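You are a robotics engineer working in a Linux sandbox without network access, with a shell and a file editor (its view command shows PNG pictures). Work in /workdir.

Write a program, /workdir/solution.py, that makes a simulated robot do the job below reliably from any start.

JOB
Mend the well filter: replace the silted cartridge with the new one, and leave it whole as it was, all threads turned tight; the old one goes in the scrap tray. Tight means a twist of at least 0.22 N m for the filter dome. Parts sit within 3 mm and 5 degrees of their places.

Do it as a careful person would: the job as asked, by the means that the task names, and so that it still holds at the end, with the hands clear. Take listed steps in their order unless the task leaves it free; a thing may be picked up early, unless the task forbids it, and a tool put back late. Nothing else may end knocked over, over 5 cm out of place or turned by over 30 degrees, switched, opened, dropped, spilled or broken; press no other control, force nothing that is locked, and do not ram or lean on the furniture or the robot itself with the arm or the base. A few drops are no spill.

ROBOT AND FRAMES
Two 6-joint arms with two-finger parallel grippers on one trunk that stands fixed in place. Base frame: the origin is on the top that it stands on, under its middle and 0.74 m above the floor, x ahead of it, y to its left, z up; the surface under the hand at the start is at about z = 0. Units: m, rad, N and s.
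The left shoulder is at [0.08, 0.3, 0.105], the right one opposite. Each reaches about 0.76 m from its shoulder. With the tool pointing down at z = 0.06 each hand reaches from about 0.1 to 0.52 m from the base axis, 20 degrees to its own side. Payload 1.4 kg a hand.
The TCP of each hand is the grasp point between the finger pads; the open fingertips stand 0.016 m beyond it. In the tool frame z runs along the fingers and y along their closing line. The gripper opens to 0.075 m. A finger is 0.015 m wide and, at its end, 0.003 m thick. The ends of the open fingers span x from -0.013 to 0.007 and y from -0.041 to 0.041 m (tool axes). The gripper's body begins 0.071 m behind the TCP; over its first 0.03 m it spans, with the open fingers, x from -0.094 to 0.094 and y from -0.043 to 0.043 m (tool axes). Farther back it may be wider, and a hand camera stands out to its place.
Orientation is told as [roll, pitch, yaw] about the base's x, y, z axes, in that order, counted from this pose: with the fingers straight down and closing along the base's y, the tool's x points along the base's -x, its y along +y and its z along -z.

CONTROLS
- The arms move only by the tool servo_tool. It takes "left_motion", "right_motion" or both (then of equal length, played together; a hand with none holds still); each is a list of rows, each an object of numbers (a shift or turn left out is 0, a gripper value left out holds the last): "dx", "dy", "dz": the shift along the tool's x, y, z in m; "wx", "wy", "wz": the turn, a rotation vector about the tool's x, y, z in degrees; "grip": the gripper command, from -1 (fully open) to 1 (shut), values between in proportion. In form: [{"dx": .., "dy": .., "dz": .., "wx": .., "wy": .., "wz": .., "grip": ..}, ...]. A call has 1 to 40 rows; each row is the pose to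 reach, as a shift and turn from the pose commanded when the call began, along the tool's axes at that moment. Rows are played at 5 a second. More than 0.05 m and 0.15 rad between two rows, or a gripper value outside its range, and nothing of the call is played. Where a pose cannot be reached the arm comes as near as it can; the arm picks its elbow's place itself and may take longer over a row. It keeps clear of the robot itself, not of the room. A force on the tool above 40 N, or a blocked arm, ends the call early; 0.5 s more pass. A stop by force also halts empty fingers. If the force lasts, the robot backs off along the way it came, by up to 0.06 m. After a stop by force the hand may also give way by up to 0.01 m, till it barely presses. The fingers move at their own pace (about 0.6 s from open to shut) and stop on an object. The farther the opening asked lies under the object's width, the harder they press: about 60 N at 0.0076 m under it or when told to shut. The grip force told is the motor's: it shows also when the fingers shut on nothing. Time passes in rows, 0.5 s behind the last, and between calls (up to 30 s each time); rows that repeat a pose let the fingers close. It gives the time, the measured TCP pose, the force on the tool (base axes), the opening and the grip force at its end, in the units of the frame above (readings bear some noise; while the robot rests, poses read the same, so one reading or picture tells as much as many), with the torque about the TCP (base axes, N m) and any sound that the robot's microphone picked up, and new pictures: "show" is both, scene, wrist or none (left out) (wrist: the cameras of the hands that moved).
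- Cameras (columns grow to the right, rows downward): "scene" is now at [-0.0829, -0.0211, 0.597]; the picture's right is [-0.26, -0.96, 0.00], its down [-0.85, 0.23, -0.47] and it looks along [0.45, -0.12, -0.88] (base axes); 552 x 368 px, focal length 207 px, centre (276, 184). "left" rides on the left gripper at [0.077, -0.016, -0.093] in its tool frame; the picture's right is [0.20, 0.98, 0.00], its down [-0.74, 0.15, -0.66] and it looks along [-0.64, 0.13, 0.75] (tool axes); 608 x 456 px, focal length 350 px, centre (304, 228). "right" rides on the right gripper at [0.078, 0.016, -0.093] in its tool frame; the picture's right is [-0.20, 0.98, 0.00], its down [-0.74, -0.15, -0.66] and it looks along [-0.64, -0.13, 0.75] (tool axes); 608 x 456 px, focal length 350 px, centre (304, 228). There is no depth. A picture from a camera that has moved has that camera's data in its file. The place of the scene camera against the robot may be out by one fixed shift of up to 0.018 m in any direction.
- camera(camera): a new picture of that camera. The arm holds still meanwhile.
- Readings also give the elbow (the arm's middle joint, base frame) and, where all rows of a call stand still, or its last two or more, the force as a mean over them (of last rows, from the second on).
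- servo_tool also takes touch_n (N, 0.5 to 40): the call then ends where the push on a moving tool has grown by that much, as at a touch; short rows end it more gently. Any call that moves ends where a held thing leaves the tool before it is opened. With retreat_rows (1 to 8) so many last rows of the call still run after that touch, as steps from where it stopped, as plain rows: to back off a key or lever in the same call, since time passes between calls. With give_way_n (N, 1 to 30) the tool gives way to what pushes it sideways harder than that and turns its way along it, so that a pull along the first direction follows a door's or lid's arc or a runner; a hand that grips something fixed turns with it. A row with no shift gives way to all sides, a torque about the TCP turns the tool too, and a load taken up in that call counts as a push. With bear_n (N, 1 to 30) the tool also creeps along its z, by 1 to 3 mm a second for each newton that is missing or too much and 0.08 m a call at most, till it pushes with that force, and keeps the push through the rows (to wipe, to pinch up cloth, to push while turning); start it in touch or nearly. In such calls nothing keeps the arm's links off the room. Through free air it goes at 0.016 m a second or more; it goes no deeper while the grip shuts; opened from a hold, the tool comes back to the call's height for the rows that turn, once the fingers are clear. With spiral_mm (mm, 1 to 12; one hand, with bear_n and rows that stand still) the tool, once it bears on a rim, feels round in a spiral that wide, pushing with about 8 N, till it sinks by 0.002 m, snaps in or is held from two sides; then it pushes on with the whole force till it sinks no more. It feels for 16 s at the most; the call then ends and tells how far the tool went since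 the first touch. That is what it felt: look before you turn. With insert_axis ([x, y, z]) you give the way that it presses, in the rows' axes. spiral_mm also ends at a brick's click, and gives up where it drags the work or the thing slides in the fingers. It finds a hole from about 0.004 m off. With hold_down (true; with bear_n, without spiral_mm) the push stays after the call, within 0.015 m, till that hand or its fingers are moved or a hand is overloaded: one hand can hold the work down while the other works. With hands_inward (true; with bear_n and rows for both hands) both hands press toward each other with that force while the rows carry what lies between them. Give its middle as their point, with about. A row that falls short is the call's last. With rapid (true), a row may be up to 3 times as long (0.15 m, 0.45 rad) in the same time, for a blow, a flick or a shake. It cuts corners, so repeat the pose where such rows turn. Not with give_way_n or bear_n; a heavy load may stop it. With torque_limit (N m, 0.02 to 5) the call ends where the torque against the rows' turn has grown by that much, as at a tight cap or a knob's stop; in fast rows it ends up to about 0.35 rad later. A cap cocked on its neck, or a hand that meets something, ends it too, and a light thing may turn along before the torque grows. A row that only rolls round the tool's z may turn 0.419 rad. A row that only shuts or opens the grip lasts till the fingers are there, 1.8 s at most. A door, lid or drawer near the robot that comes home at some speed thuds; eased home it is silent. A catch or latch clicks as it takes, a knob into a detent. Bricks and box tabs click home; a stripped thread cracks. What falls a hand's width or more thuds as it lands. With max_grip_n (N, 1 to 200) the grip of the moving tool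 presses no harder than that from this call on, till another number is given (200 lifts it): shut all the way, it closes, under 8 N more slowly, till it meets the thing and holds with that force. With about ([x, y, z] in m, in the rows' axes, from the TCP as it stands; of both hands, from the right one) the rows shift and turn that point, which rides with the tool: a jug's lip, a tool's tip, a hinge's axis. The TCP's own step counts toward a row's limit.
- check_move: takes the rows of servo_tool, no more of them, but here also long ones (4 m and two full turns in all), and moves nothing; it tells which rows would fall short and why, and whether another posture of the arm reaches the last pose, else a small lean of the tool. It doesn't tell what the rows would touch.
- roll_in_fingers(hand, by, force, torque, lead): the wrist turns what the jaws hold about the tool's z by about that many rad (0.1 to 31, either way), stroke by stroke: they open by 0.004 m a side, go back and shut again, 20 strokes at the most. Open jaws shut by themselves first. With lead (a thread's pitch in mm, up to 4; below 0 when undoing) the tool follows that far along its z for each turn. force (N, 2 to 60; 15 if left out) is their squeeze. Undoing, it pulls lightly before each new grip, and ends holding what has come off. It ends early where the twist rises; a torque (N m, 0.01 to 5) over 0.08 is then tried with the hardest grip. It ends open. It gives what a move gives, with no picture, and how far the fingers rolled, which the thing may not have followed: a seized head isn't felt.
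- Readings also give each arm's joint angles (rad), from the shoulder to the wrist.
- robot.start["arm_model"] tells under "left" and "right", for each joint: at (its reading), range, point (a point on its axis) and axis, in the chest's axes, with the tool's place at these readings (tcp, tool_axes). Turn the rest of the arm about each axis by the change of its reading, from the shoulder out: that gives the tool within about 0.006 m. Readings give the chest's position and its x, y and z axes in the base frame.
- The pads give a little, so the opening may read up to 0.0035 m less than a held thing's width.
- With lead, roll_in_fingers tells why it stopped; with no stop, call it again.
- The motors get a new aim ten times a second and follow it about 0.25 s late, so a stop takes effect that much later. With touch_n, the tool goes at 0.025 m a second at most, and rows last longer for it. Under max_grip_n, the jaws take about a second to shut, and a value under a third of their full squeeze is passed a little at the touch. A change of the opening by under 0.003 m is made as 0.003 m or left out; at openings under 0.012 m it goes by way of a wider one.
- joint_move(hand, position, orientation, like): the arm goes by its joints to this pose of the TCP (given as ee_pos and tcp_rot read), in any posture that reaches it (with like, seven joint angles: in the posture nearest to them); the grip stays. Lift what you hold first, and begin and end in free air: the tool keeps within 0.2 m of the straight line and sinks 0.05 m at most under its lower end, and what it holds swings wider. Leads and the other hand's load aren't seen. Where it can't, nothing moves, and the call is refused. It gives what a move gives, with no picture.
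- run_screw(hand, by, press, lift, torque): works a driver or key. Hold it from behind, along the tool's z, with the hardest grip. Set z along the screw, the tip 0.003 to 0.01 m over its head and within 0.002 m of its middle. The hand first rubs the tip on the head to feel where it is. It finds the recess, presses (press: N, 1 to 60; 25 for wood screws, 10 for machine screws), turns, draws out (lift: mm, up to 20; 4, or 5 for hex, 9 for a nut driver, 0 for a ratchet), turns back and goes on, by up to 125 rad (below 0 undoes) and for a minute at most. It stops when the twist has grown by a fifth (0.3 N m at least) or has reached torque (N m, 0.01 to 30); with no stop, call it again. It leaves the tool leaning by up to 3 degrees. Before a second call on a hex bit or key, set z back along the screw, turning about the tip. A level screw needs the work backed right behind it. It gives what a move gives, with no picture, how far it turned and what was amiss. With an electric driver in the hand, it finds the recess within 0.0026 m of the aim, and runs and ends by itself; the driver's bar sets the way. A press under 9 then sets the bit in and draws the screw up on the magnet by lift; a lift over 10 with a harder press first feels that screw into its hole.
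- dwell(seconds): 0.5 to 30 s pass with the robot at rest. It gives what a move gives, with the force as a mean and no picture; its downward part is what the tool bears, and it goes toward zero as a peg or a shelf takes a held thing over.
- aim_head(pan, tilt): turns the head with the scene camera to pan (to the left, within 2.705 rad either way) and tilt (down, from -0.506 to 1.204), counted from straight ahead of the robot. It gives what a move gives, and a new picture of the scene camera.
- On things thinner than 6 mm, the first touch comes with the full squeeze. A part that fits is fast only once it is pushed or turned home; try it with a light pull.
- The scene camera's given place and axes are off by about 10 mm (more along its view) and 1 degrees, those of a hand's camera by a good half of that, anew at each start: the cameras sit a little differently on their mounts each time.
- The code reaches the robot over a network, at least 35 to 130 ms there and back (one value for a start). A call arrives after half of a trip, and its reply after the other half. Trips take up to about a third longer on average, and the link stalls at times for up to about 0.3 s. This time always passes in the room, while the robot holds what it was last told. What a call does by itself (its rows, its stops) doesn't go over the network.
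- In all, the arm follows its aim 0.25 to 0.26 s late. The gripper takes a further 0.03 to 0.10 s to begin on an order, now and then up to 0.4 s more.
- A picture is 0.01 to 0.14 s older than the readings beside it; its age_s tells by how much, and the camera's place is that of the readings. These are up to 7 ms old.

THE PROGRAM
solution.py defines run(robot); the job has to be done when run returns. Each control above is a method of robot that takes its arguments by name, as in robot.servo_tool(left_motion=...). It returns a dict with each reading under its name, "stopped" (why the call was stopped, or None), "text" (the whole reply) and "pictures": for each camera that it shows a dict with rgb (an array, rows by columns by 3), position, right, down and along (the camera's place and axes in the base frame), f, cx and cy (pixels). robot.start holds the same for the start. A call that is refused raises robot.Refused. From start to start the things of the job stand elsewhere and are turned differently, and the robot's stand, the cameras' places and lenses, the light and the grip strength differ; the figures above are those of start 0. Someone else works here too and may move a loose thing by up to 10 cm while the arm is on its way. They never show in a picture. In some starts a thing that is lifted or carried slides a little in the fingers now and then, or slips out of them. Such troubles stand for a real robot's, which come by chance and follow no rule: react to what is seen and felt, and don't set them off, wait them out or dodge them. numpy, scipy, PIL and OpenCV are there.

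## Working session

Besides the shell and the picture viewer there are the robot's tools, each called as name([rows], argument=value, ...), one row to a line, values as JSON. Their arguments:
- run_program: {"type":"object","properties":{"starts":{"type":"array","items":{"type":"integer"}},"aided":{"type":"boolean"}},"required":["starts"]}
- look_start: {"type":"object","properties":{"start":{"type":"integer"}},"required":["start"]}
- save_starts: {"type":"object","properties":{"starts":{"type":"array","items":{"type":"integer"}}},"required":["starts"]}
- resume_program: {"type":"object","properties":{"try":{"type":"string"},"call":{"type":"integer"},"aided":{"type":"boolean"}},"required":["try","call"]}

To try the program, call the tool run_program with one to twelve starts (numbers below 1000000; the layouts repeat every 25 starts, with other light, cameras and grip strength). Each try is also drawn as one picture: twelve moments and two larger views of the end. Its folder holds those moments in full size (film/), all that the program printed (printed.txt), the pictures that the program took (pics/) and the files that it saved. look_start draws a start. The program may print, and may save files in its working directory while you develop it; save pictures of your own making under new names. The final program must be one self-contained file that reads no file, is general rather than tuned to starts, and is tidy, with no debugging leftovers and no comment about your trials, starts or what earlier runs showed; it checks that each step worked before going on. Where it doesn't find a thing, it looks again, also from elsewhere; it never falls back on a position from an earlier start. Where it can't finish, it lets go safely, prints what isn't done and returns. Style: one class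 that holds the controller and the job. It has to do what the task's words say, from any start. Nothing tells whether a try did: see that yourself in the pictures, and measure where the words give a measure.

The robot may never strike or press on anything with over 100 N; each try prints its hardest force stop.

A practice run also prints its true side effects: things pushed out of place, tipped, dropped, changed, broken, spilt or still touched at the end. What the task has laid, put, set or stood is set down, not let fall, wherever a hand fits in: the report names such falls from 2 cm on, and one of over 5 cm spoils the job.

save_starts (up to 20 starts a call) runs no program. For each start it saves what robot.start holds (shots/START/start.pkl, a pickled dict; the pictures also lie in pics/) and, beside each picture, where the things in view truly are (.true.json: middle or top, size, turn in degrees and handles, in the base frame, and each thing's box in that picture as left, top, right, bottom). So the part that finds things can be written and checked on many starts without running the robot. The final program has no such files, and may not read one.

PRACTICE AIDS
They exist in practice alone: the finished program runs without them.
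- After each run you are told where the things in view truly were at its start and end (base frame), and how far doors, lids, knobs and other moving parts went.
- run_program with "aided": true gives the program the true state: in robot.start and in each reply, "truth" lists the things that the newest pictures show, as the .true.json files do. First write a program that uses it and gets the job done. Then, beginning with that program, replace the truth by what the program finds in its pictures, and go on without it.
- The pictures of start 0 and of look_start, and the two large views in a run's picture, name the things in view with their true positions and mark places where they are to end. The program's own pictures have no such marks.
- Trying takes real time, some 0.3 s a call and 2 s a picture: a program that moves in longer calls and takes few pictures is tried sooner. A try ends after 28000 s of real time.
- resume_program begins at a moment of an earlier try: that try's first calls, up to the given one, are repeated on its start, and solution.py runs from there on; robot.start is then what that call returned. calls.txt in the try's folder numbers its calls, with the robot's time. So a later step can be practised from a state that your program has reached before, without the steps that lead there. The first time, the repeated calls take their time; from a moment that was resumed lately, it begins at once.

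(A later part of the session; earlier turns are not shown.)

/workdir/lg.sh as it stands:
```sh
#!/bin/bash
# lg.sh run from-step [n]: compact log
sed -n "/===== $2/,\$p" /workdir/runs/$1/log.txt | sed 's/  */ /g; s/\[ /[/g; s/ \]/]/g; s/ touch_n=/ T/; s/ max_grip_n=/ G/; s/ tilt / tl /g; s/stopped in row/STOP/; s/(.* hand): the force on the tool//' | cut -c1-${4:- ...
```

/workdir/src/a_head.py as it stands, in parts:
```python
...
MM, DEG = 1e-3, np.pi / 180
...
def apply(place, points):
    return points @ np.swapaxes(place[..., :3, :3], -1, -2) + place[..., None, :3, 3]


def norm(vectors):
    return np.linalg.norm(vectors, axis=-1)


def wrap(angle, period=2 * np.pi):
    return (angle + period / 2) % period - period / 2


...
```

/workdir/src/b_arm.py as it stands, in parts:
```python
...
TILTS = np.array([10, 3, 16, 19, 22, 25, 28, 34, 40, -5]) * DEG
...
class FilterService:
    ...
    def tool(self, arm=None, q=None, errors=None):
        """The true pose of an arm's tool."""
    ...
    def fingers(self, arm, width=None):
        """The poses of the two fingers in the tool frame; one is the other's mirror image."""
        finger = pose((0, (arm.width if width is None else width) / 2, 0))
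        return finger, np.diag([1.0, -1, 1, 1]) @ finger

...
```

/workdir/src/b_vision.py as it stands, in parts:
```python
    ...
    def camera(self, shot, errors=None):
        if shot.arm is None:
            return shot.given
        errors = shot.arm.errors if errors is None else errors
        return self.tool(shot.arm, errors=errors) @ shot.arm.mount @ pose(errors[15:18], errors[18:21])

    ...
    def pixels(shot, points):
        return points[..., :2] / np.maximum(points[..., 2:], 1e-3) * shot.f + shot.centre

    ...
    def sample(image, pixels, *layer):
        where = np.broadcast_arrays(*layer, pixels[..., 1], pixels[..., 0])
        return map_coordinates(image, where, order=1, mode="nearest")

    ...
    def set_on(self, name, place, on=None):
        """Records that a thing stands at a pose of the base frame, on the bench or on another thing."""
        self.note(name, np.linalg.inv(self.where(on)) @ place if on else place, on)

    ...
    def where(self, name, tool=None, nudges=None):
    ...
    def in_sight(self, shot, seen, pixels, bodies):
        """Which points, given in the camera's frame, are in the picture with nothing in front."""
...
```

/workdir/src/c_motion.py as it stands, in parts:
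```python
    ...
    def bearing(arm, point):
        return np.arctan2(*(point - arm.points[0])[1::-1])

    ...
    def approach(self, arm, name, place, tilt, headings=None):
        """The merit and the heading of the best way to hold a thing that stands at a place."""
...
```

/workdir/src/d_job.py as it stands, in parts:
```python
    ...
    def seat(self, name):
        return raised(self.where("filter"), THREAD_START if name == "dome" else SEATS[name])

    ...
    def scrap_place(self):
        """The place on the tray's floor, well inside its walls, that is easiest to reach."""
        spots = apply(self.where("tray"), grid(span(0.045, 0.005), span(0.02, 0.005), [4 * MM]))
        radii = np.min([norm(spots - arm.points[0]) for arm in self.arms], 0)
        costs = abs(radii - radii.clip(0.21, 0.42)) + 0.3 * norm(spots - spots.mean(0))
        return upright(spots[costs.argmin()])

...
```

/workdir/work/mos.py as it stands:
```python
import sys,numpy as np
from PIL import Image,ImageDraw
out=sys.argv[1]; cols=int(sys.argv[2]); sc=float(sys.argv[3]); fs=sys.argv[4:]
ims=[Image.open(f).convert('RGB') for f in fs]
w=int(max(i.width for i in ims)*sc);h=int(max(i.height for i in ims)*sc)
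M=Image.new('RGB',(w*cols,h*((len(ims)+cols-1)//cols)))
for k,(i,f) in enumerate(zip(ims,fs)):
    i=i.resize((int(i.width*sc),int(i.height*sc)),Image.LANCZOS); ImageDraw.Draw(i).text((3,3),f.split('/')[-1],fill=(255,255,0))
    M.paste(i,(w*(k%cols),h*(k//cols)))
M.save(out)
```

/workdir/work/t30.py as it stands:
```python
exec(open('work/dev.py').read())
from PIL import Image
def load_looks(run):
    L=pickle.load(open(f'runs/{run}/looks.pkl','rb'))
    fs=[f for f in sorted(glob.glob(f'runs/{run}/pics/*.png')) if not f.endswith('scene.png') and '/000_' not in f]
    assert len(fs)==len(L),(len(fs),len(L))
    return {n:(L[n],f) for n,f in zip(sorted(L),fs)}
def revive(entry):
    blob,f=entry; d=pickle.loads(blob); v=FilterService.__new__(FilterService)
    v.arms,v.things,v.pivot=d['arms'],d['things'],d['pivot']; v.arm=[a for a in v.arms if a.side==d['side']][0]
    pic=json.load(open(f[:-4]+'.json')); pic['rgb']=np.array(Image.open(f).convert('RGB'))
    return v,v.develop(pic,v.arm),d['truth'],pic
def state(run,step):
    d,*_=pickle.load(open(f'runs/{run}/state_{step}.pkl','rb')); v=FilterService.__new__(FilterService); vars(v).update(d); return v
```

run_program(starts=[65,54,63,60,71,72,64,52,68,57,74,66], aided=true)

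```text
start 65: the program ran to its end; ended at 54 s after 34 calls; force stops 0; side effects: none; picture: runs/027_start65/film.png
truly, at the start (base frame, m): new cartridge middle [0.319, 0.386, 0.035], turned 40.0 degrees; wire screen middle [0.389, 0.318, 0.071], turned -135.0 degrees; sealing bung middle [0.389, 0.318, 0.106], turned -135.0 degrees; filter dome middle [0.389, 0.318, 0.102], turned -135.0 degrees; silted cartridge middle [0.389, 0.318, 0.063], turned -135.0 degrees; scrap top [0.214, 0.1, 0.004], turned 126.0 degrees; scrap tray middle [0.214, 0.1, 0.018], turned 126.0 degrees; leaflet middle [0.569, 0.02, 0.133], turned -148.0 degrees; seal grease box middle [0.159, -0.499, 0.028], turned -120.0 degrees
truly, at the end (base frame, m): new cartridge middle [0.319, 0.386, 0.035], turned 40.0 degrees; wire screen middle [0.389, 0.318, 0.071], turned -135.0 degrees; filter dome middle [0.389, 0.318, 0.102], turned -135.0 degrees; scrap top [0.214, 0.1, 0.004], turned 126.0 degrees; scrap tray middle [0.214, 0.1, 0.018], turned 126.0 degrees; seal grease box middle [0.159, -0.499, 0.028], turned -120.0 degrees; leaflet middle [0.569, 0.02, 0.133], turned -148.0 degrees
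Stopped, because the dome's rib couldn't be gripped. Not done: unscrew the dome, set the dome aside, set the screen aside, scrap the old cartridge, fit the new cartridge, refit the screen, refit the dome, tighten the dome
calls 34 real 82

start 54: the program ran to its end; ended at 647 s after 339 calls; force stops 0; side effects: none; picture: runs/027_start54/film.png
truly, at the start (base frame, m): new cartridge middle [0.334, 0.124, 0.035], turned 77.0 degrees; wire screen middle [0.212, 0.212, 0.071], turned 45.0 degrees; filter dome middle [0.212, 0.212, 0.102], turned 45.0 degrees; scrap top [0.474, 0.502, 0.004], turned 45.0 degrees; scrap tray middle [0.474, 0.502, 0.018], turned 45.0 degrees
truly, at the end (base frame, m): wire screen middle [0.213, 0.21, 0.07], turned 44.0 degrees; filter dome middle [0.212, 0.212, 0.102], turned -156.0 degrees; silted cartridge middle [0.422, 0.48, 0.039], turned 48.0 degrees; scrap tray middle [0.474, 0.502, 0.018], turned 45.0 degrees; leaflet middle [-0.015, 0.505, 0.133], turned 48.0 degrees
calls 339 real 1137

start 63: the program ran to its end; ended at 619 s after 360 calls; force stops 0; side effects: none; picture: runs/027_start63/film.png
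truly, at the start (base frame, m): new cartridge middle [0.438, -0.327, 0.035], turned 163.0 degrees; wire screen middle [0.283, -0.212, 0.071], turned -45.0 degrees; filter dome middle [0.283, -0.212, 0.102], turned -41.0 degrees; leaflet middle [0.475, -0.101, 0.133], turned -50.0 degrees; scrap tray middle [0.573, -0.474, 0.018], turned -45.0 degrees
truly, at the end (base frame, m): wire screen middle [0.284, -0.212, 0.071], turned -44.0 degrees; filter dome middle [0.283, -0.212, 0.102], turned -39.0 degrees; silted cartridge middle [0.522, -0.457, 0.039], turned -80.0 degrees; leaflet middle [0.475, -0.101, 0.133], turned -50.0 degrees; scrap tray middle [0.573, -0.474, 0.018], turned -45.0 degrees
calls 360 real 1096

start 60: the program ran to its end; ended at 602 s after 339 calls; force stops 0; side effects: none; picture: runs/027_start60/film.png
truly, at the start (base frame, m): new cartridge middle [0.386, -0.152, 0.035], turned -138.0 degrees; wire screen middle [0.283, -0.212, 0.071], turned -45.0 degrees; filter dome middle [0.283, -0.212, 0.102], turned -44.0 degrees; scrap top [0.429, -0.431, 0.004], turned -54.0 degrees; scrap tray middle [0.429, -0.431, 0.018], turned -54.0 degrees; leaflet middle [0.555, -0.002, 0.133], turned -45.0 degrees
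truly, at the end (base frame, m): new cartridge middle [0.283, -0.212, 0.063], turned -138.0 degrees; wire screen middle [0.284, -0.211, 0.07], turned -46.0 degrees; filter dome middle [0.283, -0.212, 0.102], turned -42.0 degrees; silted cartridge middle [0.434, -0.426, 0.039], turned -83.0 degrees; scrap top [0.429, -0.431, 0.004], turned -54.0 degrees; scrap tray middle [0.429, -0.431, 0.018], turned -54.0 degrees; leaflet middle [0.555, -0.002, 0.133], turned -45.0 degrees
calls 339 real 1050

start 71: the program ran to its end; ended at 438 s after 251 calls; force stops 0; side effects: none; picture: runs/027_start71/film.png
truly, at the start (base frame, m): new cartridge middle [0.124, -0.012, 0.035], turned 46.0 degrees; wire screen middle [0.25, 0.1, 0.071], turned -90.0 degrees; filter dome middle [0.25, 0.1, 0.102], turned -90.0 degrees; scrap top [0.27, -0.29, 0.004], turned -90.0 degrees; scrap tray middle [0.27, -0.29, 0.018], turned -90.0 degrees; leaflet middle [0.536, 0.077, 0.133], turned -85.0 degrees; seal grease box middle [0.665, -0.64, 0.028], turned -75.0 degrees
truly, at the end (base frame, m): new cartridge middle [0.25, 0.1, 0.063], turned 17.0 degrees; sealing bung middle [0.14, 0.323, 0.018], turned 71.0 degrees; filter dome middle [0.111, 0.121, 0.049], turned -110.0 degrees; silted cartridge middle [0.287, -0.27, 0.039], turned -155.0 degrees; scrap top [0.27, -0.29, 0.004], turned -90.0 degrees; scrap tray middle [0.27, -0.29, 0.018], turned -90.0 degrees; leaflet middle [0.536, 0.077, 0.133], turned -85.0 degrees
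Trying again, because the screen slipped out of the fingers.
Trying again, because no hand can take the screen where it has to go.
Trying again, because no hand can take the screen where it has to go.
Trying again, because no hand can take the screen where it has to go.
Stopped, because no hand can take the screen where it has to go. Not done: refit the screen, refit the dome, tighten the dome
calls 251 real 781

start 72: the program ran to its end; ended at 349 s after 177 calls; force stops 0; side effects: none; picture: runs/027_start72/film.png
truly, at the start (base frame, m): new cartridge middle [0.324, 0.051, 0.035], turned 137.0 degrees; wire screen middle [0.2, 0.15, 0.071], turned -90.0 degrees; filter dome middle [0.2, 0.15, 0.102], turned -90.0 degrees; scrap top [0.22, -0.24, 0.004], turned -90.0 degrees; leaflet middle [0.517, 0.148, 0.133], turned -79.0 degrees; scrap tray middle [0.22, -0.24, 0.018], turned -90.0 degrees; seal grease box middle [0.615, -0.59, 0.028], turned -75.0 degrees
truly, at the end (base frame, m): new cartridge middle [0.324, 0.051, 0.035], turned 137.0 degrees; wire screen middle [0.081, 0.11, 0.031], turned -73.0 degrees; sealing bung middle [0.08, 0.11, 0.066], turned -73.0 degrees; filter dome middle [0.3, 0.449, 0.049], turned 27.0 degrees; silted cartridge middle [0.2, 0.15, 0.063], turned -90.0 degrees; scrap top [0.22, -0.24, 0.004], turned -90.0 degrees; scrap tray middle [0.22, -0.24, 0.018], turned -90.0 degrees; leaflet middle [0.517, 0.148, 0.133], turned -79.0 degrees; seal grease box middle [0.615, -0.59, 0.028], turned -75.0 degrees
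Trying again, because the old cartridge is nowhere to be seen.
Trying again, because there is no clear way for the arm.
Stopped, because the old cartridge is nowhere to be seen. Not done: scrap the old cartridge, fit the new cartridge, refit the screen, refit the dome, tighten the dome
calls 177 real 654

start 64: the program ran to its end; ended at 622 s after 323 calls; force stops 0; side effects: none; picture: runs/027_start64/film.png
truly, at the start (base frame, m): new cartridge middle [0.239, -0.369, 0.035], turned 46.0 degrees; wire screen middle [0.247, -0.177, 0.071], turned -45.0 degrees; filter dome middle [0.247, -0.177, 0.102], turned -45.0 degrees; scrap top [0.537, -0.438, 0.004], turned -45.0 degrees; scrap tray middle [0.537, -0.438, 0.018], turned -45.0 degrees; leaflet middle [0.584, -0.111, 0.133], turned -37.0 degrees
truly, at the end (base frame, m): wire screen middle [0.248, -0.176, 0.071], turned -44.0 degrees; filter dome middle [0.247, -0.177, 0.102], turned 36.0 degrees; silted cartridge middle [0.491, -0.425, 0.039], turned -98.0 degrees; leaflet middle [0.584, -0.111, 0.133], turned -37.0 degrees; scrap tray middle [0.537, -0.438, 0.018], turned -45.0 degrees
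calls 323 real 1064

start 52: the program ran to its end; ended at 677 s after 348 calls; force stops 1, the hardest at 44 N; side effects: none; picture: runs/027_start52/film.png
truly, at the start (base frame, m): new cartridge middle [0.355, -0.348, 0.035], turned 86.0 degrees; wire screen middle [0.212, -0.212, 0.071], turned -45.0 degrees; filter dome middle [0.212, -0.212, 0.102], turned -45.0 degrees; scrap top [0.502, -0.474, 0.004], turned -45.0 degrees; leaflet middle [0.464, -0.139, 0.133], turned -39.0 degrees; scrap tray middle [0.502, -0.474, 0.018], turned -45.0 degrees
truly, at the end (base frame, m): wire screen middle [0.214, -0.212, 0.071], turned 14.0 degrees; filter dome middle [0.212, -0.212, 0.102], turned 34.0 degrees; silted cartridge middle [0.463, -0.452, 0.039], turned -131.0 degrees; leaflet middle [0.464, -0.139, 0.133], turned -39.0 degrees; scrap tray middle [0.502, -0.474, 0.018], turned -45.0 degrees
calls 348 real 1144

start 68: the program ran to its end; ended at 593 s after 319 calls; force stops 0; side effects: none; picture: runs/027_start68/film.png
truly, at the start (base frame, m): new cartridge middle [0.497, -0.208, 0.035], turned 24.0 degrees; wire screen middle [0.247, -0.177, 0.071], turned -45.0 degrees; filter dome middle [0.247, -0.177, 0.102], turned -45.0 degrees; scrap tray middle [0.537, -0.438, 0.018], turned -45.0 degrees; leaflet middle [0.522, 0.022, 0.133], turned -37.0 degrees
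truly, at the end (base frame, m): wire screen middle [0.248, -0.176, 0.071], turned -45.0 degrees; filter dome middle [0.247, -0.177, 0.102], turned -43.0 degrees; silted cartridge middle [0.482, -0.411, 0.039], turned -93.0 degrees; scrap tray middle [0.537, -0.438, 0.018], turned -45.0 degrees; leaflet middle [0.522, 0.022, 0.133], turned -37.0 degrees
calls 319 real 1032

start 57: the program ran to its end; ended at 603 s after 336 calls; force stops 0; side effects: none; picture: runs/027_start57/film.png
truly, at the start (base frame, m): new cartridge middle [0.256, -0.377, 0.035], turned 35.0 degrees; wire screen middle [0.247, -0.177, 0.071], turned -45.0 degrees; filter dome middle [0.247, -0.177, 0.102], turned -45.0 degrees; scrap tray middle [0.537, -0.438, 0.018], turned -45.0 degrees; leaflet middle [0.612, -0.146, 0.133], turned -45.0 degrees
truly, at the end (base frame, m): wire screen middle [0.248, -0.176, 0.071], turned -45.0 degrees; filter dome middle [0.247, -0.177, 0.102], turned 25.0 degrees; silted cartridge middle [0.484, -0.414, 0.039], turned -88.0 degrees; leaflet middle [0.612, -0.146, 0.133], turned -45.0 degrees; scrap tray middle [0.537, -0.438, 0.018], turned -45.0 degrees
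calls 336 real 1030

start 74: the program ran to its end; ended at 655 s after 351 calls; force stops 0; side effects: none; picture: runs/027_start74/film.png
truly, at the start (base frame, m): new cartridge middle [0.103, 0.058, 0.035], turned -110.0 degrees; wire screen middle [0.25, 0.1, 0.071], turned -90.0 degrees; filter dome middle [0.25, 0.1, 0.102], turned -90.0 degrees; scrap top [0.27, -0.29, 0.004], turned -90.0 degrees; scrap tray middle [0.27, -0.29, 0.018], turned -90.0 degrees; leaflet middle [0.57, 0.083, 0.133], turned -103.0 degrees; seal grease box middle [0.665, -0.64, 0.028], turned -75.0 degrees
truly, at the end (base frame, m): wire screen middle [0.25, 0.099, 0.07], turned -95.0 degrees; filter dome middle [0.25, 0.1, 0.102], turned -51.0 degrees; silted cartridge middle [0.284, -0.286, 0.039], turned -161.0 degrees; scrap top [0.27, -0.29, 0.004], turned -90.0 degrees; scrap tray middle [0.27, -0.29, 0.018], turned -90.0 degrees; leaflet middle [0.57, 0.083, 0.133], turned -103.0 degrees
calls 351 real 1120

start 66: the program ran to its end; ended at 733 s after 415 calls; force stops 0; side effects: none; picture: runs/027_start66/film.png
truly, at the start (base frame, m): new cartridge middle [0.224, -0.141, 0.035], turned 113.0 degrees; wire screen middle [0.25, 0.1, 0.071], turned -90.0 degrees; filter dome middle [0.25, 0.1, 0.102], turned -90.0 degrees; scrap top [0.27, -0.29, 0.004], turned -90.0 degrees; scrap tray middle [0.27, -0.29, 0.018], turned -90.0 degrees; leaflet middle [0.598, 0.035, 0.133], turned -99.0 degrees; seal grease box middle [0.665, -0.64, 0.028], turned -75.0 degrees
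truly, at the end (base frame, m): wire screen middle [0.251, 0.101, 0.071], turned -65.0 degrees; filter dome middle [0.25, 0.1, 0.102], turned -54.0 degrees; silted cartridge middle [0.308, -0.274, 0.039], turned -154.0 degrees; scrap top [0.27, -0.29, 0.004], turned -90.0 degrees; scrap tray middle [0.27, -0.29, 0.018], turned -90.0 degrees; leaflet middle [0.598, 0.035, 0.133], turned -99.0 degrees
Trying again, because the old cartridge isn't where it was set down.
calls 415 real 1160
```

```bash
cd /workdir && ./lg.sh 027_start65 survey 60 200 | tail -42; python work/mos.py work/a.png 3 0.7 $(ls runs/027_start65/fit*.jpg | tail -6)
```

```text
3 search leaflet scene 0.78 [549.4 21.9 0.] -149
4 search leaflet scene 0.77 [558.1 26.2 0.] -149
5 search leaflet scene 0.74 [553.8 26.2 0.] -149
6 search dome scene 0.33 [376. 323. 53.] 0
6 search filter scene 0.35 [379.8 316.8 0.] -135
6 CALIBRATE [18s]
7 t=15 l n=6 [-71.3 -4.4 200.7] yaw 3 tl 14.4 F [4 0 4] Mz 0.05 w 0.075 
8 fit True {'finger': 0.53} tool [-0. 0. -0.] moved 
8 search filter hand 0.48 [-6.2 2.5 0.] -133
8 fit True {'filter': 0.62, 'dome': 0.43} tool [-14.8 0.5 2.3] moved [0. 0. 0.] 
9 t=19 l n=13 [-48.8 -47.9 181.7] yaw 43 tl 10.3 F [0 1 1] Mz -0.09 w 0.075 
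10 fit True {'filter': 0.56, 'dome': 0.21} tool [-2.2 -1.6 -2.8] moved [0. 0. 0.] 
11 t=21 l n=9 [-17.6 -56.2 177.6] yaw 73 tl 8.7 F [-2 0 0] Mz -0.03 w 0.075 
12 fit True {'filter': 0.55, 'dome': 0.15} tool [0.2 0.7 -0.6] moved [0. 0. 0.] 
13 t=25 l n=17 [-70.2 -3.7 181.2] yaw 3 tl 24.7 F [4 -1 4] Mz 0.09 w 0.075 
14 fit True {'filter': 0.68, 'dome': 0.35} tool [-0.7 -0.3 -1.6] moved [0. 0. 0.] 
15 t=29 l n=13 [-56.3 41.1 179.6] yaw -37 tl 10.5 F [-4 -1 -4] Mz 0.02 w 0.075 
16 fit True {'filter': 0.63, 'dome': 0.47} tool [0.9 0.4 0.2] moved [0. 0. 0.] 
17 t=32 l n=10 [-21.6 56.4 181.4] yaw -67 tl 9.0 F [-6 0 -4] Mz 0.04 w 0.075 
18 fit True {'filter': 0.62, 'dome': 0.48} tool [-0.1 0.4 -0.] moved [0. 0. 0.] 
19 t=36 l n=17 [-40. -2.6 188.4] yaw 3 tl 9.8 F [2 1 0] Mz -0.03 w 0.075 
20 fit True {'filter': 0.63, 'dome': 0.42} tool [0.6 0.6 -0.2] moved [0. 0. 0.] 
20 FIND tray new cartridge [52s]
21 search tray scene 0.53 [-176. -220.5 0.] 126
21 search new cartridge scene 0.68 [-69.7 67.3 0.] 0
21 ===== unscrew_the_dome
22 t=42 l n=6 [-1.5 -0.2 181.5] yaw 3 tl 10.6 F [0 2 3] Mz -0.04 w 0.075 
23 fit True {'filter': 0.75, 'dome': 0.43} tool [0.1 -0.7 0.1] moved [-0.1 0. -0.3] err[-0.2 0.2 -1.] tl 0.3/0 dyaw 0 true 0
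23 fit True {'filter': 0.75, 'dome': 0.42} tool [0. -0.1 0.] moved [0. -0. 0.] err[-0.2 0.1 -1.] tl 0.3/0 dyaw 0 true 0
24 t=44 l n=8 [-1. -0.5 158.] yaw 43 tl 4.8 F [6 -1 2] Mz -0.03 w 0.075 
25 fit False {'filter': 0.42, 'dome': 0.21} tool [0. 0. 0.] moved [0. 0. 0.] err[-0.2 0.1 -1.] tl 0.3/0 dyaw 0 true 0
26 t=46 l n=2 [1.8 -0.6 159.8] yaw 46 tl 5.5 F [-1 -1 -1] Mz -0.05 w 0.075 
27 fit False {'filter': 0.45, 'dome': 0.19} tool [0. 0. 0.] moved [0. 0. 0.] err[-0.2 0.1 -1.] tl 0.3/0 dyaw 0 true 0
28 t=47 l n=2 [-0.4 -0.2 159.3] yaw 45 tl 5.7 F [4 0 0] Mz 0.05 w 0.075 
29 fit False {'filter': 0.44, 'dome': 0.18} tool [0. 0. 0.] moved [0. 0. 0.] err[-0.2 0.1 -1.] tl 0.3/0 dyaw 0 true 0
29 FREE_HAND [75s]
30 t=48 l n=2 [0.4 0.7 159.9] yaw 45 tl 5.8 F [-4 -2 -3] Mz 0.04 w 0.075 
31 t=49 l n=2 [-0.4 0.4 188.5] yaw 44 tl 10.9 F [1 -2 -4] Mz 0.06 w 0.075 
31 FREE_HAND [77s]
32 t=50 l n=2 [-0.4 0. 189.] yaw 44 tl 10.9 F [-1 0 -4] Mz 0.05 w 0.075 
33 t=51 l n=2 [-0.5 -0.5 218.6] yaw 44 tl 16.8 F [2 0 0] Mz 0.07 w 0.075 
34 t=54 l n=11 [-30.9 -16.8 210.] yaw 0 tl 17.1 F [7 1 5] Mz 0.03 w 0.075 
```

View /workdir/work/a.png

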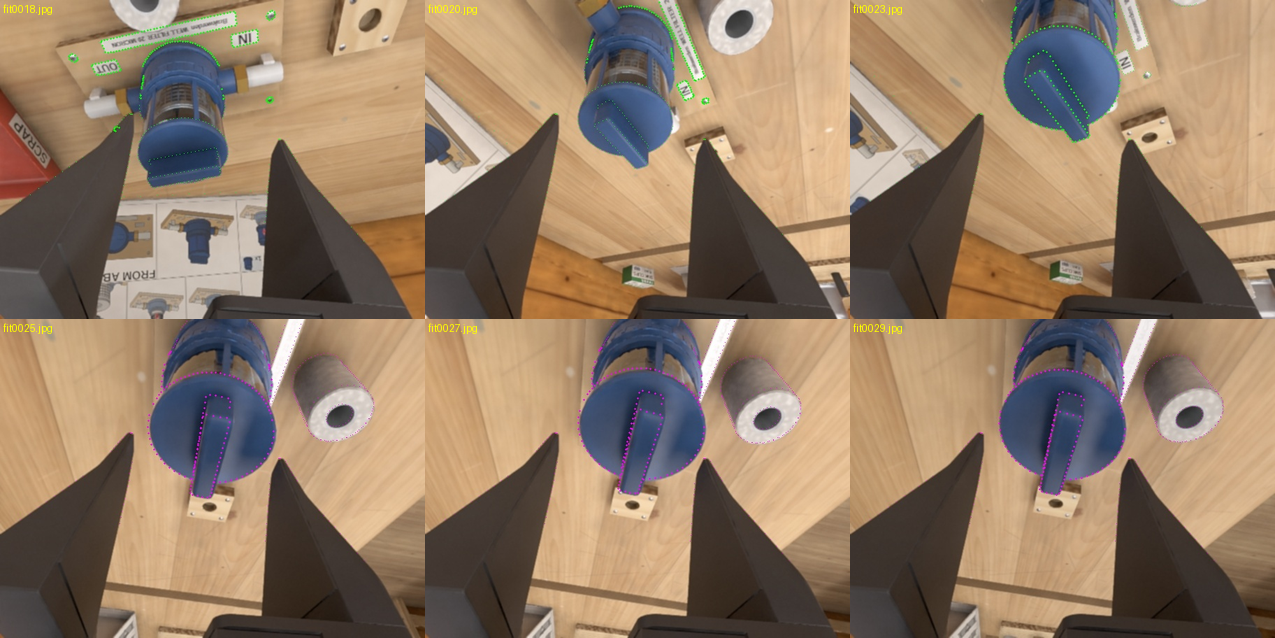

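```bash
cd /workdir && cat > work/t42.py <<'E'
exec(open('work/t30.py').read())
def chan(pic):
    rgb=cv2.GaussianBlur(pic['rgb'].astype(np.float32),(0,0),0.7); r,g,b=np.moveaxis(np.log(rgb+8),-1,0); cool=b-r; tint=g-.6*r-.4*b
    m=(cool>-1.1)&(cool<-.38); M=[np.median(c[m]) for c in(cool,tint,g)]; return [c-k for c,k in zip((cool,tint,g),M)],M,m.mean()
def pts(v,shot,name,P):
    view=np.linalg.inv(v.camera(shot)); seen=apply(view@v.where(name),np.array(P)*MM); px=v.pixels(shot,seen)
    B=[(n,view@v.where(n)) for n in v.things]+[('finger',view@v.tool(shot.arm)@f) for f in v.fingers(shot.arm)]
    return px[v.in_sight(shot,seen,px,B)]
A=np.arange(24)*np.pi/12
for run in sorted(glob.glob('runs/024_*'))+sorted(glob.glob('runs/027_*')):
    run=run[5:]; L=load_looks(run); R={k:[] for k in('bench','dome','label','new','old')}
    for n,e in list(L.items())[2:]:
        v,shot,tr,pic=revive(e); C,M,fr=chan(pic); R['bench'].append([M[0],M[2],fr])
        def add(k,name,P,q):
            if name in v.things:
                p=pts(v,shot,name,P)
                if len(p)>5: R[k].append([np.percentile(v.sample(C[0],p),q),np.median(v.sample(C[1],p)),np.median(v.sample(C[2],p))])
        add('dome','dome',[(30*np.cos(a),30*np.sin(a),75) for a in A],25)
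        add('label','filter',[(x,y,14.2) for x in range(-60,61,10) for y in(-56.5,-47.5)],75)
        add('new','new cartridge',[(17*np.cos(a),17*np.sin(a),69) for a in A],75)
        add('old','old cartridge',[(18*np.cos(a),18*np.sin(a),69) for a in A],50)
    f=lambda k,j,q:' '.join(f"{x:5.2f}" for x in np.percentile(np.array(R[k])[:,j],q)) if R[k] else '  -  '
    print(run[4:].ljust(8),'bench',f('bench',0,[0,50,100]),'L',f('bench',1,[50]),'| dome',f('dome',0,[5,50]),'| label',f('label',0,[50,90]),'| new',f('new',0,[50]),'| old',f('old',0,[50]),f('old',1,[50]),f('old',2,[50]))
E
python work/t42.py
```

```text
start25  bench -0.70 -0.63 -0.58 L  4.77 | dome  1.10  1.19 | label  0.52  0.54 | new  0.49 | old  0.02 -0.07 -0.25
start27  bench -0.70 -0.64 -0.63 L  4.89 | dome  1.03  1.18 | label  0.50  0.52 | new  0.49 | old  0.12 -0.07 -0.37
start29  bench   -   L   -   | dome   -   | label   -   | new   -   | old   -     -     -  
start30  bench -0.70 -0.64 -0.63 L  4.55 | dome  1.09  1.19 | label  0.53  0.55 | new  0.54 | old  0.13 -0.06 -0.81
start31  bench -0.60 -0.55 -0.54 L  4.81 | dome  1.10  1.21 | label  0.50  0.51 | new  0.50 | old  0.22 -0.06 -0.10
start38  bench -0.69 -0.62 -0.61 L  4.74 | dome  1.06  1.21 | label  0.51  0.54 | new  0.53 | old  0.30 -0.04 -0.44
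start39  bench -0.64 -0.57 -0.55 L  4.71 | dome  1.05  1.21 | label  0.51  0.54 | new  0.51 | old   -     -     -  
start40  bench -0.60 -0.58 -0.56 L  4.84 | dome  1.11  1.20 | label  0.53  0.54 | new  0.49 | old   -     -     -  
start43  bench -0.58 -0.52 -0.50 L  4.78 | dome  1.09  1.18 | label  0.50  0.52 | new  0.50 | old  0.21 -0.07 -0.33
start46  bench -0.65 -0.57 -0.55 L  4.78 | dome  0.87  1.14 | label  0.51  0.53 | new  0.52 | old  0.05 -0.07 -0.29
start47  bench -0.68 -0.61 -0.59 L  4.61 | dome  1.08  1.20 | label  0.52  0.54 | new  0.51 | old  0.23 -0.07 -0.07
start48  bench -0.75 -0.70 -0.54 L  4.76 | dome  1.10  1.18 | label  0.51  0.52 | new  0.49 | old  0.10 -0.06 -0.37
start52  bench -0.59 -0.48 -0.47 L  4.79 | dome  0.92  1.21 | label  0.52  0.55 | new  0.52 | old  0.17 -0.07 -0.21
start54  bench -0.70 -0.65 -0.64 L  4.80 | dome  1.06  1.21 | label  0.52  0.54 | new  0.51 | old  0.24 -0.06  0.04
start57  bench -0.66 -0.60 -0.57 L  4.76 | dome  1.05  1.18 | label  0.51  0.53 | new  0.48 | old  0.22 -0.06 -0.07
start60  bench -0.67 -0.64 -0.62 L  4.66 | dome  1.06  1.22 | label  0.54  0.55 | new  0.51 | old  0.16 -0.07 -0.04
start63  bench -0.81 -0.75 -0.72 L  4.70 | dome  1.03  1.20 | label  0.51  0.53 | new  0.51 | old  0.23 -0.07 -0.01
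start64  bench -0.68 -0.65 -0.63 L  4.72 | dome  1.04  1.18 | label  0.53  0.55 | new  0.51 | old  0.21 -0.07 -0.19
start65  bench -0.58 -0.54 -0.53 L  5.00 | dome  0.91  1.19 | label  0.49  0.52 | new  0.45 | old   -     -     -  
start66  bench -0.67 -0.61 -0.58 L  4.90 | dome  0.75  1.19 | label  0.52  0.54 | new  0.54 | old  0.03 -0.07 -0.22
start68  bench -0.63 -0.60 -0.58 L  4.76 | dome  1.07  1.17 | label  0.52  0.54 | new  0.49 | old  0.14 -0.07 -0.27
start71  bench -0.67 -0.60 -0.54 L  4.66 | dome  0.94  1.09 | label  0.49  0.51 | new  0.48 | old  0.00 -0.07 -0.44
start72  bench -0.61 -0.59 -0.56 L  4.88 | dome  1.16  1.21 | label  0.50  0.53 | new  0.52 | old -0.08 -0.07 -0.23
start74  bench -0.63 -0.59 -0.50 L  4.97 | dome  1.04  1.19 | label  0.51  0.53 | new  0.48 | old  0.06 -0.07 -0.26
```

```bash
cd /workdir && ./lg.sh 027_start72 scrap_the 60 170 | grep -v " t=" | head -30; python work/mos.py work/b.png 3 0.7 $(ls runs/027_start72/fit*.jpg | tail -3)
```

```text
134 ===== scrap_the_old_cartridge
134 TAKE old cartridge @[248.3 -229.5 4.] [495s]
134 plan -> (left 0.698 -1.700)
136 fit False {'filter': 0.6, 'old ca': 0.15} tool [0. 0. 0.] moved [0. 0. 0.] err[-0. -0. 0.] tl 0.0/0
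136 FIND old cartridge [510s]
137 search old cartridge scene 0.24 [-71.8 -458.8 0.] 0
139 search old cartridge hand 0.12 [135.2 172.2 0.] 0
140 search old cartridge scene 0.24 [409.2 310.2 0.] 0
142 search old cartridge hand 0.18 [79.2 -29.8 0.] 0
143 search old cartridge scene 0.22 [-73.8 -456.8 0.] 0
145 search old cartridge hand 0.28 [72.2 -316.8 0.] 0
146 search old cartridge scene 0.25 [-69.8 -445.8 0.] 0
148 search old cartridge hand 0.16 [-76.7 -318.8 0.] 0
149 search old cartridge scene 0.24 [374.2 -751.8 0.] 0
150 search old cartridge scene 0.27 [32.2 -305.7 0.] 0
151 search old cartridge scene 0.18 [87.2 52.2 0.] 0
151 FREE_HAND [568s]
154 fit True {'filter': 0.46, 'old ca': 0.65} tool [-0.2 -0.2 0.3] moved [0.3 -0.3 -0.1] err[0.5 -0.5 -0.1] tl 0.5/0
154 TAKE old cartridge @[248.3 -229.5 4.] [573s]
154 plan -> (left 0.698 -1.700)
154 travel -> False
154 travel -> False
154 FREE_HAND [579s]
157 fit False {'filter': 0.31, 'old ca': 0.0} tool [0. 0. 0.] moved [0. 0. 0.] err[0.5 -0.5 -0.1] tl 0.5/0
157 FIND old cartridge [591s]
158 search old cartridge scene 0.24 [-71.8 -459.8 0.] 0
160 search old cartridge hand 0.14 [300.2 568.2 0.] 0
161 search old cartridge scene 0.26 [-71.8 -441.8 0.] 0
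163 search old cartridge hand 0.18 [78.2 -30.8 0.] 0
164 search old cartridge scene 0.23 [-71.8 -459.8 0.] 0
```

View /workdir/work/b.png

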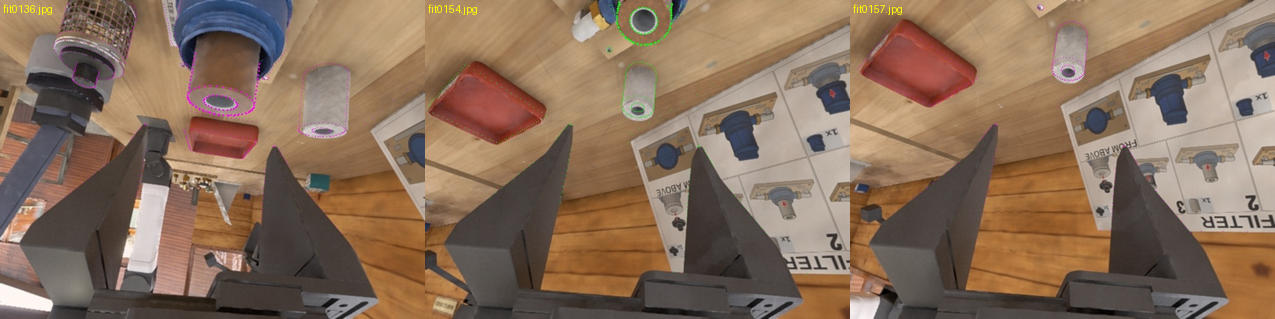

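```bash
cd /workdir && cat > work/t43.py <<'E'
exec(open('work/t30.py').read())
v=state('027_start72','scrap_the_old_cartridge'); n='old cartridge'; v.set_on(n,v.seat(n),'filter'); tg=v.scrap_place()
for a in v.arms:
    print(a.side,a.calibrated,norm((v.pivot-a.points[0])[:2]),norm((tg[:3,3]-a.points[0])[:2]))
    for t in sorted(TILTS):
        m1,h1=v.approach(a,n,v.where(n),t); m2,h2=v.approach(a,n,tg,t); print('  ',round(t/DEG),round(m1*1e3,1),h1 and round(wrap(h1-v.bearing(a,v.pivot))/DEG),round(m2*1e3,1))
print({k:v.where(k)[:3,3].round(3) for k in v.things})
E
python work/t43.py; grep -n "40 N\|above\|STOP\|stopped" runs/027_start52/log.txt | grep -v "changed by\|torque" | cut -c1-250; grep -B12 "FREE_HAND" runs/027_start66/log.txt | head -30 | sed 's/  */ /g' | cut -c1-170
```

```text
left True 0.231285462145808 0.5618896924369621
   -5 16.9 0 -inf
   3 18.5 0 -inf
   10 19.1 0 -inf
   16 17.2 -15 -inf
   19 15.0 30 -inf
   22 14.3 30 -inf
   25 13.7 -30 -inf
   28 11.0 50 -inf
   34 9.7 -50 -3.2
   40 8.5 -50 13.4
right False 0.4573761744997218 0.20087733289012882
   -5 -inf None 16.9
   3 -inf None 17.0
   10 -inf None 16.9
   16 18.7 0 14.4
   19 18.1 0 12.9
   22 17.5 0 12.3
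   25 16.9 0 11.6
   28 16.2 0 11.0
   34 15.0 0 9.7
   40 13.7 0 8.5
{'leaflet': array([0.51 , 0.127, 0.   ]), 'filter': array([0.217, 0.13 , 0.   ]), 'dome': array([ 0.318,  0.43 , -0.   ]), 'tray': array([ 0.228, -0.245,  0.   ]), 'new cartridge': array([0.333, 0.035, 0.   ]), 'screen': array([0.097, 0.091, 0.   ]), 'bung': array([0.096, 0.091, 0.049]), 'old cartridge': array([0.217, 0.13 , 0.028])}
375:271   t=499 r n=13 [ 15.1  59.6 174.8] yaw 144 tilt 18.8 F [-1  1 -2] Mz 0.06 w 0.0744  stopped in row 12 (right hand): the force on the tool passed its limit at 44 N (the readings are from after th
201 t=360 r n=4 touch_n=10 [ 50.3 -376.8 80.4] yaw 7 tilt 17.9 F [0 1 2] Mz -0.04 w 0.0464 <old err[-3.9 -1.2 0.1] tilt 0.2/2>
202 t=361 r n=4 touch_n=10 [ 50.3 -375.2 71.1] yaw 7 tilt 17.7 F [ 0 -1 2] Mz 0.02 w 0.0464 <old err[-4. -0.5 -0.2] tilt 0.2/2>
203 t=363 r n=4 touch_n=10 [ 50.4 -375.6 62.1] yaw 7 tilt 17.7 F [1 0 3] Mz 0.01 w 0.0464 <old err[-3.9 -1. -0.2] tilt 0.2/2>
204 t=364 r n=5 bear_n=8 [ 51.5 -375.5 61.4] yaw 7 tilt 17.9 F [ 1 0 10] Mz 0.02 w 0.0464 <old err[-3.7 -0.8 0.1] tilt 0.2/1>
204 bear -> 0.001
204 LET_GO old cartridge @[ 257.1 -276.7 4. ] tray [653s]
205 t=366 r n=2 [ 51.8 -376. 61.9] yaw 7 tilt 18.0 F [ 0 0 -1] Mz -0.02 w 0.0749 
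206 t=368 r n=5 [ 50. -374.3 73.7] yaw 7 tilt 17.8 F [ 1 -1 -4] Mz 0.04 w 0.0749 
207 t=370 r n=6 [ 51.2 -376.1 88.3] yaw 6 tilt 18.1 F [ 0 1 -4] Mz -0.03 w 0.0749 
208 t=372 r n=5 [ 51.3 -375.8 102.1] yaw 7 tilt 18.1 F [-2 0 -3] Mz -0.05 w 0.0749 
209 t=373 r n=2 [ 22.5 -379.1 122.5] yaw 7 tilt 18.7 F [3 0 1] Mz -0.04 w 0.0749 
210 fit False {'filter': 0.0, 'old ca': 0.3} tool [0. 0. 0.] moved [0. 0. 0.] err[-5.2 -1.3 0. ] tilt 0.0/0
210 FREE_HAND [665s]
--
404 t=718 l n=4 [ -0.6 -0.6 150. ] yaw -50 tilt 0.1 F [-7 3 0] Mz 0.51 w 0.0125 
404 twist -> -0.007
405 t=720 l n=4 [ -0.4 -1.2 149.8] yaw -54 tilt 0.4 F [ 3 -4 5] Mz 0.48 w 0.0125 
405 twist -> -0.054
406 t=721 l n=4 [ -0.4 -0.5 150. ] yaw -55 tilt 0.2 F [-5 5 1] Mz 0.79 w 0.0125 
406 twist -> -0.025
407 t=722 l n=4 [ -0.1 -1.1 149.9] yaw -56 tilt 0.3 F [ 5 -2 4] Mz 1.16 w 0.0125 
407 twist -> -0.014
408 t=724 l n=2 [ 2.5 1.1 149.7] yaw -62 tilt 0.2 F [-2 3 -1] Mz 0.05 w 0.0749 
409 t=725 l n=1 [ 2.2 1.7 159.5] yaw -62 tilt 0.3 F [-2 1 -4] Mz 0.08 w 0.0749 
410 fit True {'filter': 0.7, 'dome': 0.73} tool [ 0.2 0.3 -0.2] moved [-0.3 0.6 0.3] err[-0.2 0.4 -0.2] tilt 0.4/0 dyaw -2 true 36
410 fit True {'filter': 0.7, 'dome': 0.7} tool [-0. 0. -0.1] moved [-0. 0.1 0. ] err[-0.2 0.4 -0.2] tilt 0.4/0 dyaw 1 true 36
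410 FREE_HAND [1155s]
411 t=726 l n=2 [ 1.7 2.8 159.4] yaw -62 tilt 0.2 F [ 0 2 -3] Mz 0.02 w 0.0749 
412 t=727 l n=2 [ 3. 2.4 189.7] yaw -62 tilt 7.8 F [-1 -1 -3] Mz 0.06 w 0.0749 
412 FREE_HAND [1156s]
```

```bash
cd /workdir && ./lg.sh 027_start71 refit_the_screen 45 190 | grep -v "n=[0-9]* T"; python work/mos.py work/a.png 2 0.9 $(ls runs/027_start71/pics/*png | tail -12 | head -4)
```

```text
213 ===== refit_the_screen
213 TAKE screen @[234.2 78.8 40.] [682s]
213 plan -> (left 0.175 0.377)
214 t=384 r n=25 [112.7 -375.8 209.4] yaw -1 tl 16.8 F [4 1 1] Mz 0.04 w 0.075 
215 t=387 l n=12 [49.6 312.3 110.9] yaw 22 tl 9.3 F [3 2 2] Mz -0.1 w 0.075 
216 search screen hand 0.99 [84. 322.2 0.] 0
216 fit True {'filter': 0.0, 'screen': 0.61, 'bung': 0.34} tool [0.7 0.2 0.5] moved [-2.7 -1.1 -0.] err[0.4 -0.7 -0.5] tl 0.0/0
217 t=388 l n=2 [80.8 321.3 89.4] yaw 22 tl 9.9 F [-5 -1 -3] Mz -0.04 w 0.075 
217 GRASP screen @[315.5 399.8 50.] [697s]
220 t=393 l n=1 [80.7 322.3 49.3] yaw 21 tl 10.3 F [-3 -2 -2] Mz 0.07 w 0.075 
221 t=394 l n=1 [82. 321.5 50.9] yaw 21 tl 10.2 F [-3 -1 -2] Mz 0.03 w 0.075 
222 t=394 l n=1 [80.1 320.4 49.1] yaw 21 tl 9.8 F [-2 -1 1] Mz 0.05 w 0.075 
223 t=395 l n=1 [82.8 321.3 51.2] yaw 21 tl 9.9 F [-3 -1 0] Mz 0.07 w 0.075 
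224 t=396 l n=1 [77.9 320.2 47.7] yaw 21 tl 9.1 F [5 3 0] Mz 0.08 w 0.075 
225 t=398 l n=4 G50 [77.5 320.5 47.4] yaw 21 tl 9.1 F [5 2 2] Mz 0.09 w 0.0551 
226 t=399 l n=3 [81.1 321.2 56.7] yaw 21 tl 9.8 F [1 -1 -4] Mz 0.08 w 0.0551 <scre err[1.1 -1.9 0.9] tl 0.7/1>
227 t=400 l n=3 [78. 320. 63.6] yaw 21 tl 9.4 F [-1 -1 -3] Mz 0.04 w 0.0551 <scre err[1. -1.1 0.7] tl 0.3/0>
228 t=401 l n=3 [77. 320.4 71.1] yaw 21 tl 9.0 F [0 0 -4] Mz 0.05 w 0.0551 <scre err[0.9 -0.8 0.1] tl 0.2/0>
228 INSERT screen @[234.2 78.8 40.] [717s]
228 BRING screen @[234.2 78.8 40.] [717s]
229 inhand screen 0.25 slid [-1.4 0.5 1.3] -2.0 was err[0.9 -0.8 0.1] tl 0.2/0 now err[2.9 0.5 -0.9] tl 1.8/0
230 t=405 l n=23 [75.1 318.7 154.2] yaw 21 tl 9.0 F [0 -1 0] Mz 0.01 w 0.0 <scre err[88.8 -60.5 107.2] tl 1.9/90> STOP 5 (left hand): the held thing left the tool; the commanded pose is now 
230 FREE_HAND [727s]
231 t=407 l n=2 [75.1 318.7 154.2] yaw 21 tl 9.0 F [0 0 0] Mz 0.01 w 0.0747 
232 t=408 l n=2 [78.8 320. 184.6] yaw 21 tl 10.0 F [-4 -2 -5] Mz 0.0 w 0.0747 
233 search screen hand 0.42 [159.8 179.9 0.] 0
233 fit False {'filter': 0.0, 'screen': 0.09, 'bung': 0.02} tool [0. 0. 0.] moved [0. 0. 0.] err[190.6 -251.2 1.5] tl 0.0/90
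233 FIND screen [732s]
234 search screen scene 0.56 [-133.2 197.3 0.] 0
234 TAKE screen @[234.2 78.8 40.] [737s]
234 FREE_HAND [738s]
235 t=413 l n=2 [75.7 318.8 185.] yaw 21 tl 9.2 F [-3 -1 -1] Mz -0.02 w 0.0747 
236 t=414 l n=2 [76.6 319.4 213.4] yaw 21 tl 11.8 F [0 0 -2] Mz 0.0 w 0.0747 
237 search screen hand 0.0 [-133.2 197.3 0.] 0
237 FIND screen [744s]
238 search screen scene 0.56 [-133.2 197.3 0.] 0
238 TAKE screen @[234.2 78.8 40.] [747s]
238 FREE_HAND [749s]
239 t=419 l n=2 [75.7 318.6 213.9] yaw 21 tl 11.6 F [1 0 -1] Mz 0.03 w 0.0747 
240 t=420 l n=2 [75.2 318.2 243.7] yaw 21 tl 18.1 F [1 0 -2] Mz 0.03 w 0.0747 
241 search screen hand 0.0 [-133.2 197.3 0.] 0
241 FIND screen [755s]
242 search screen scene 0.57 [-133.2 197.3 0.] 0
```

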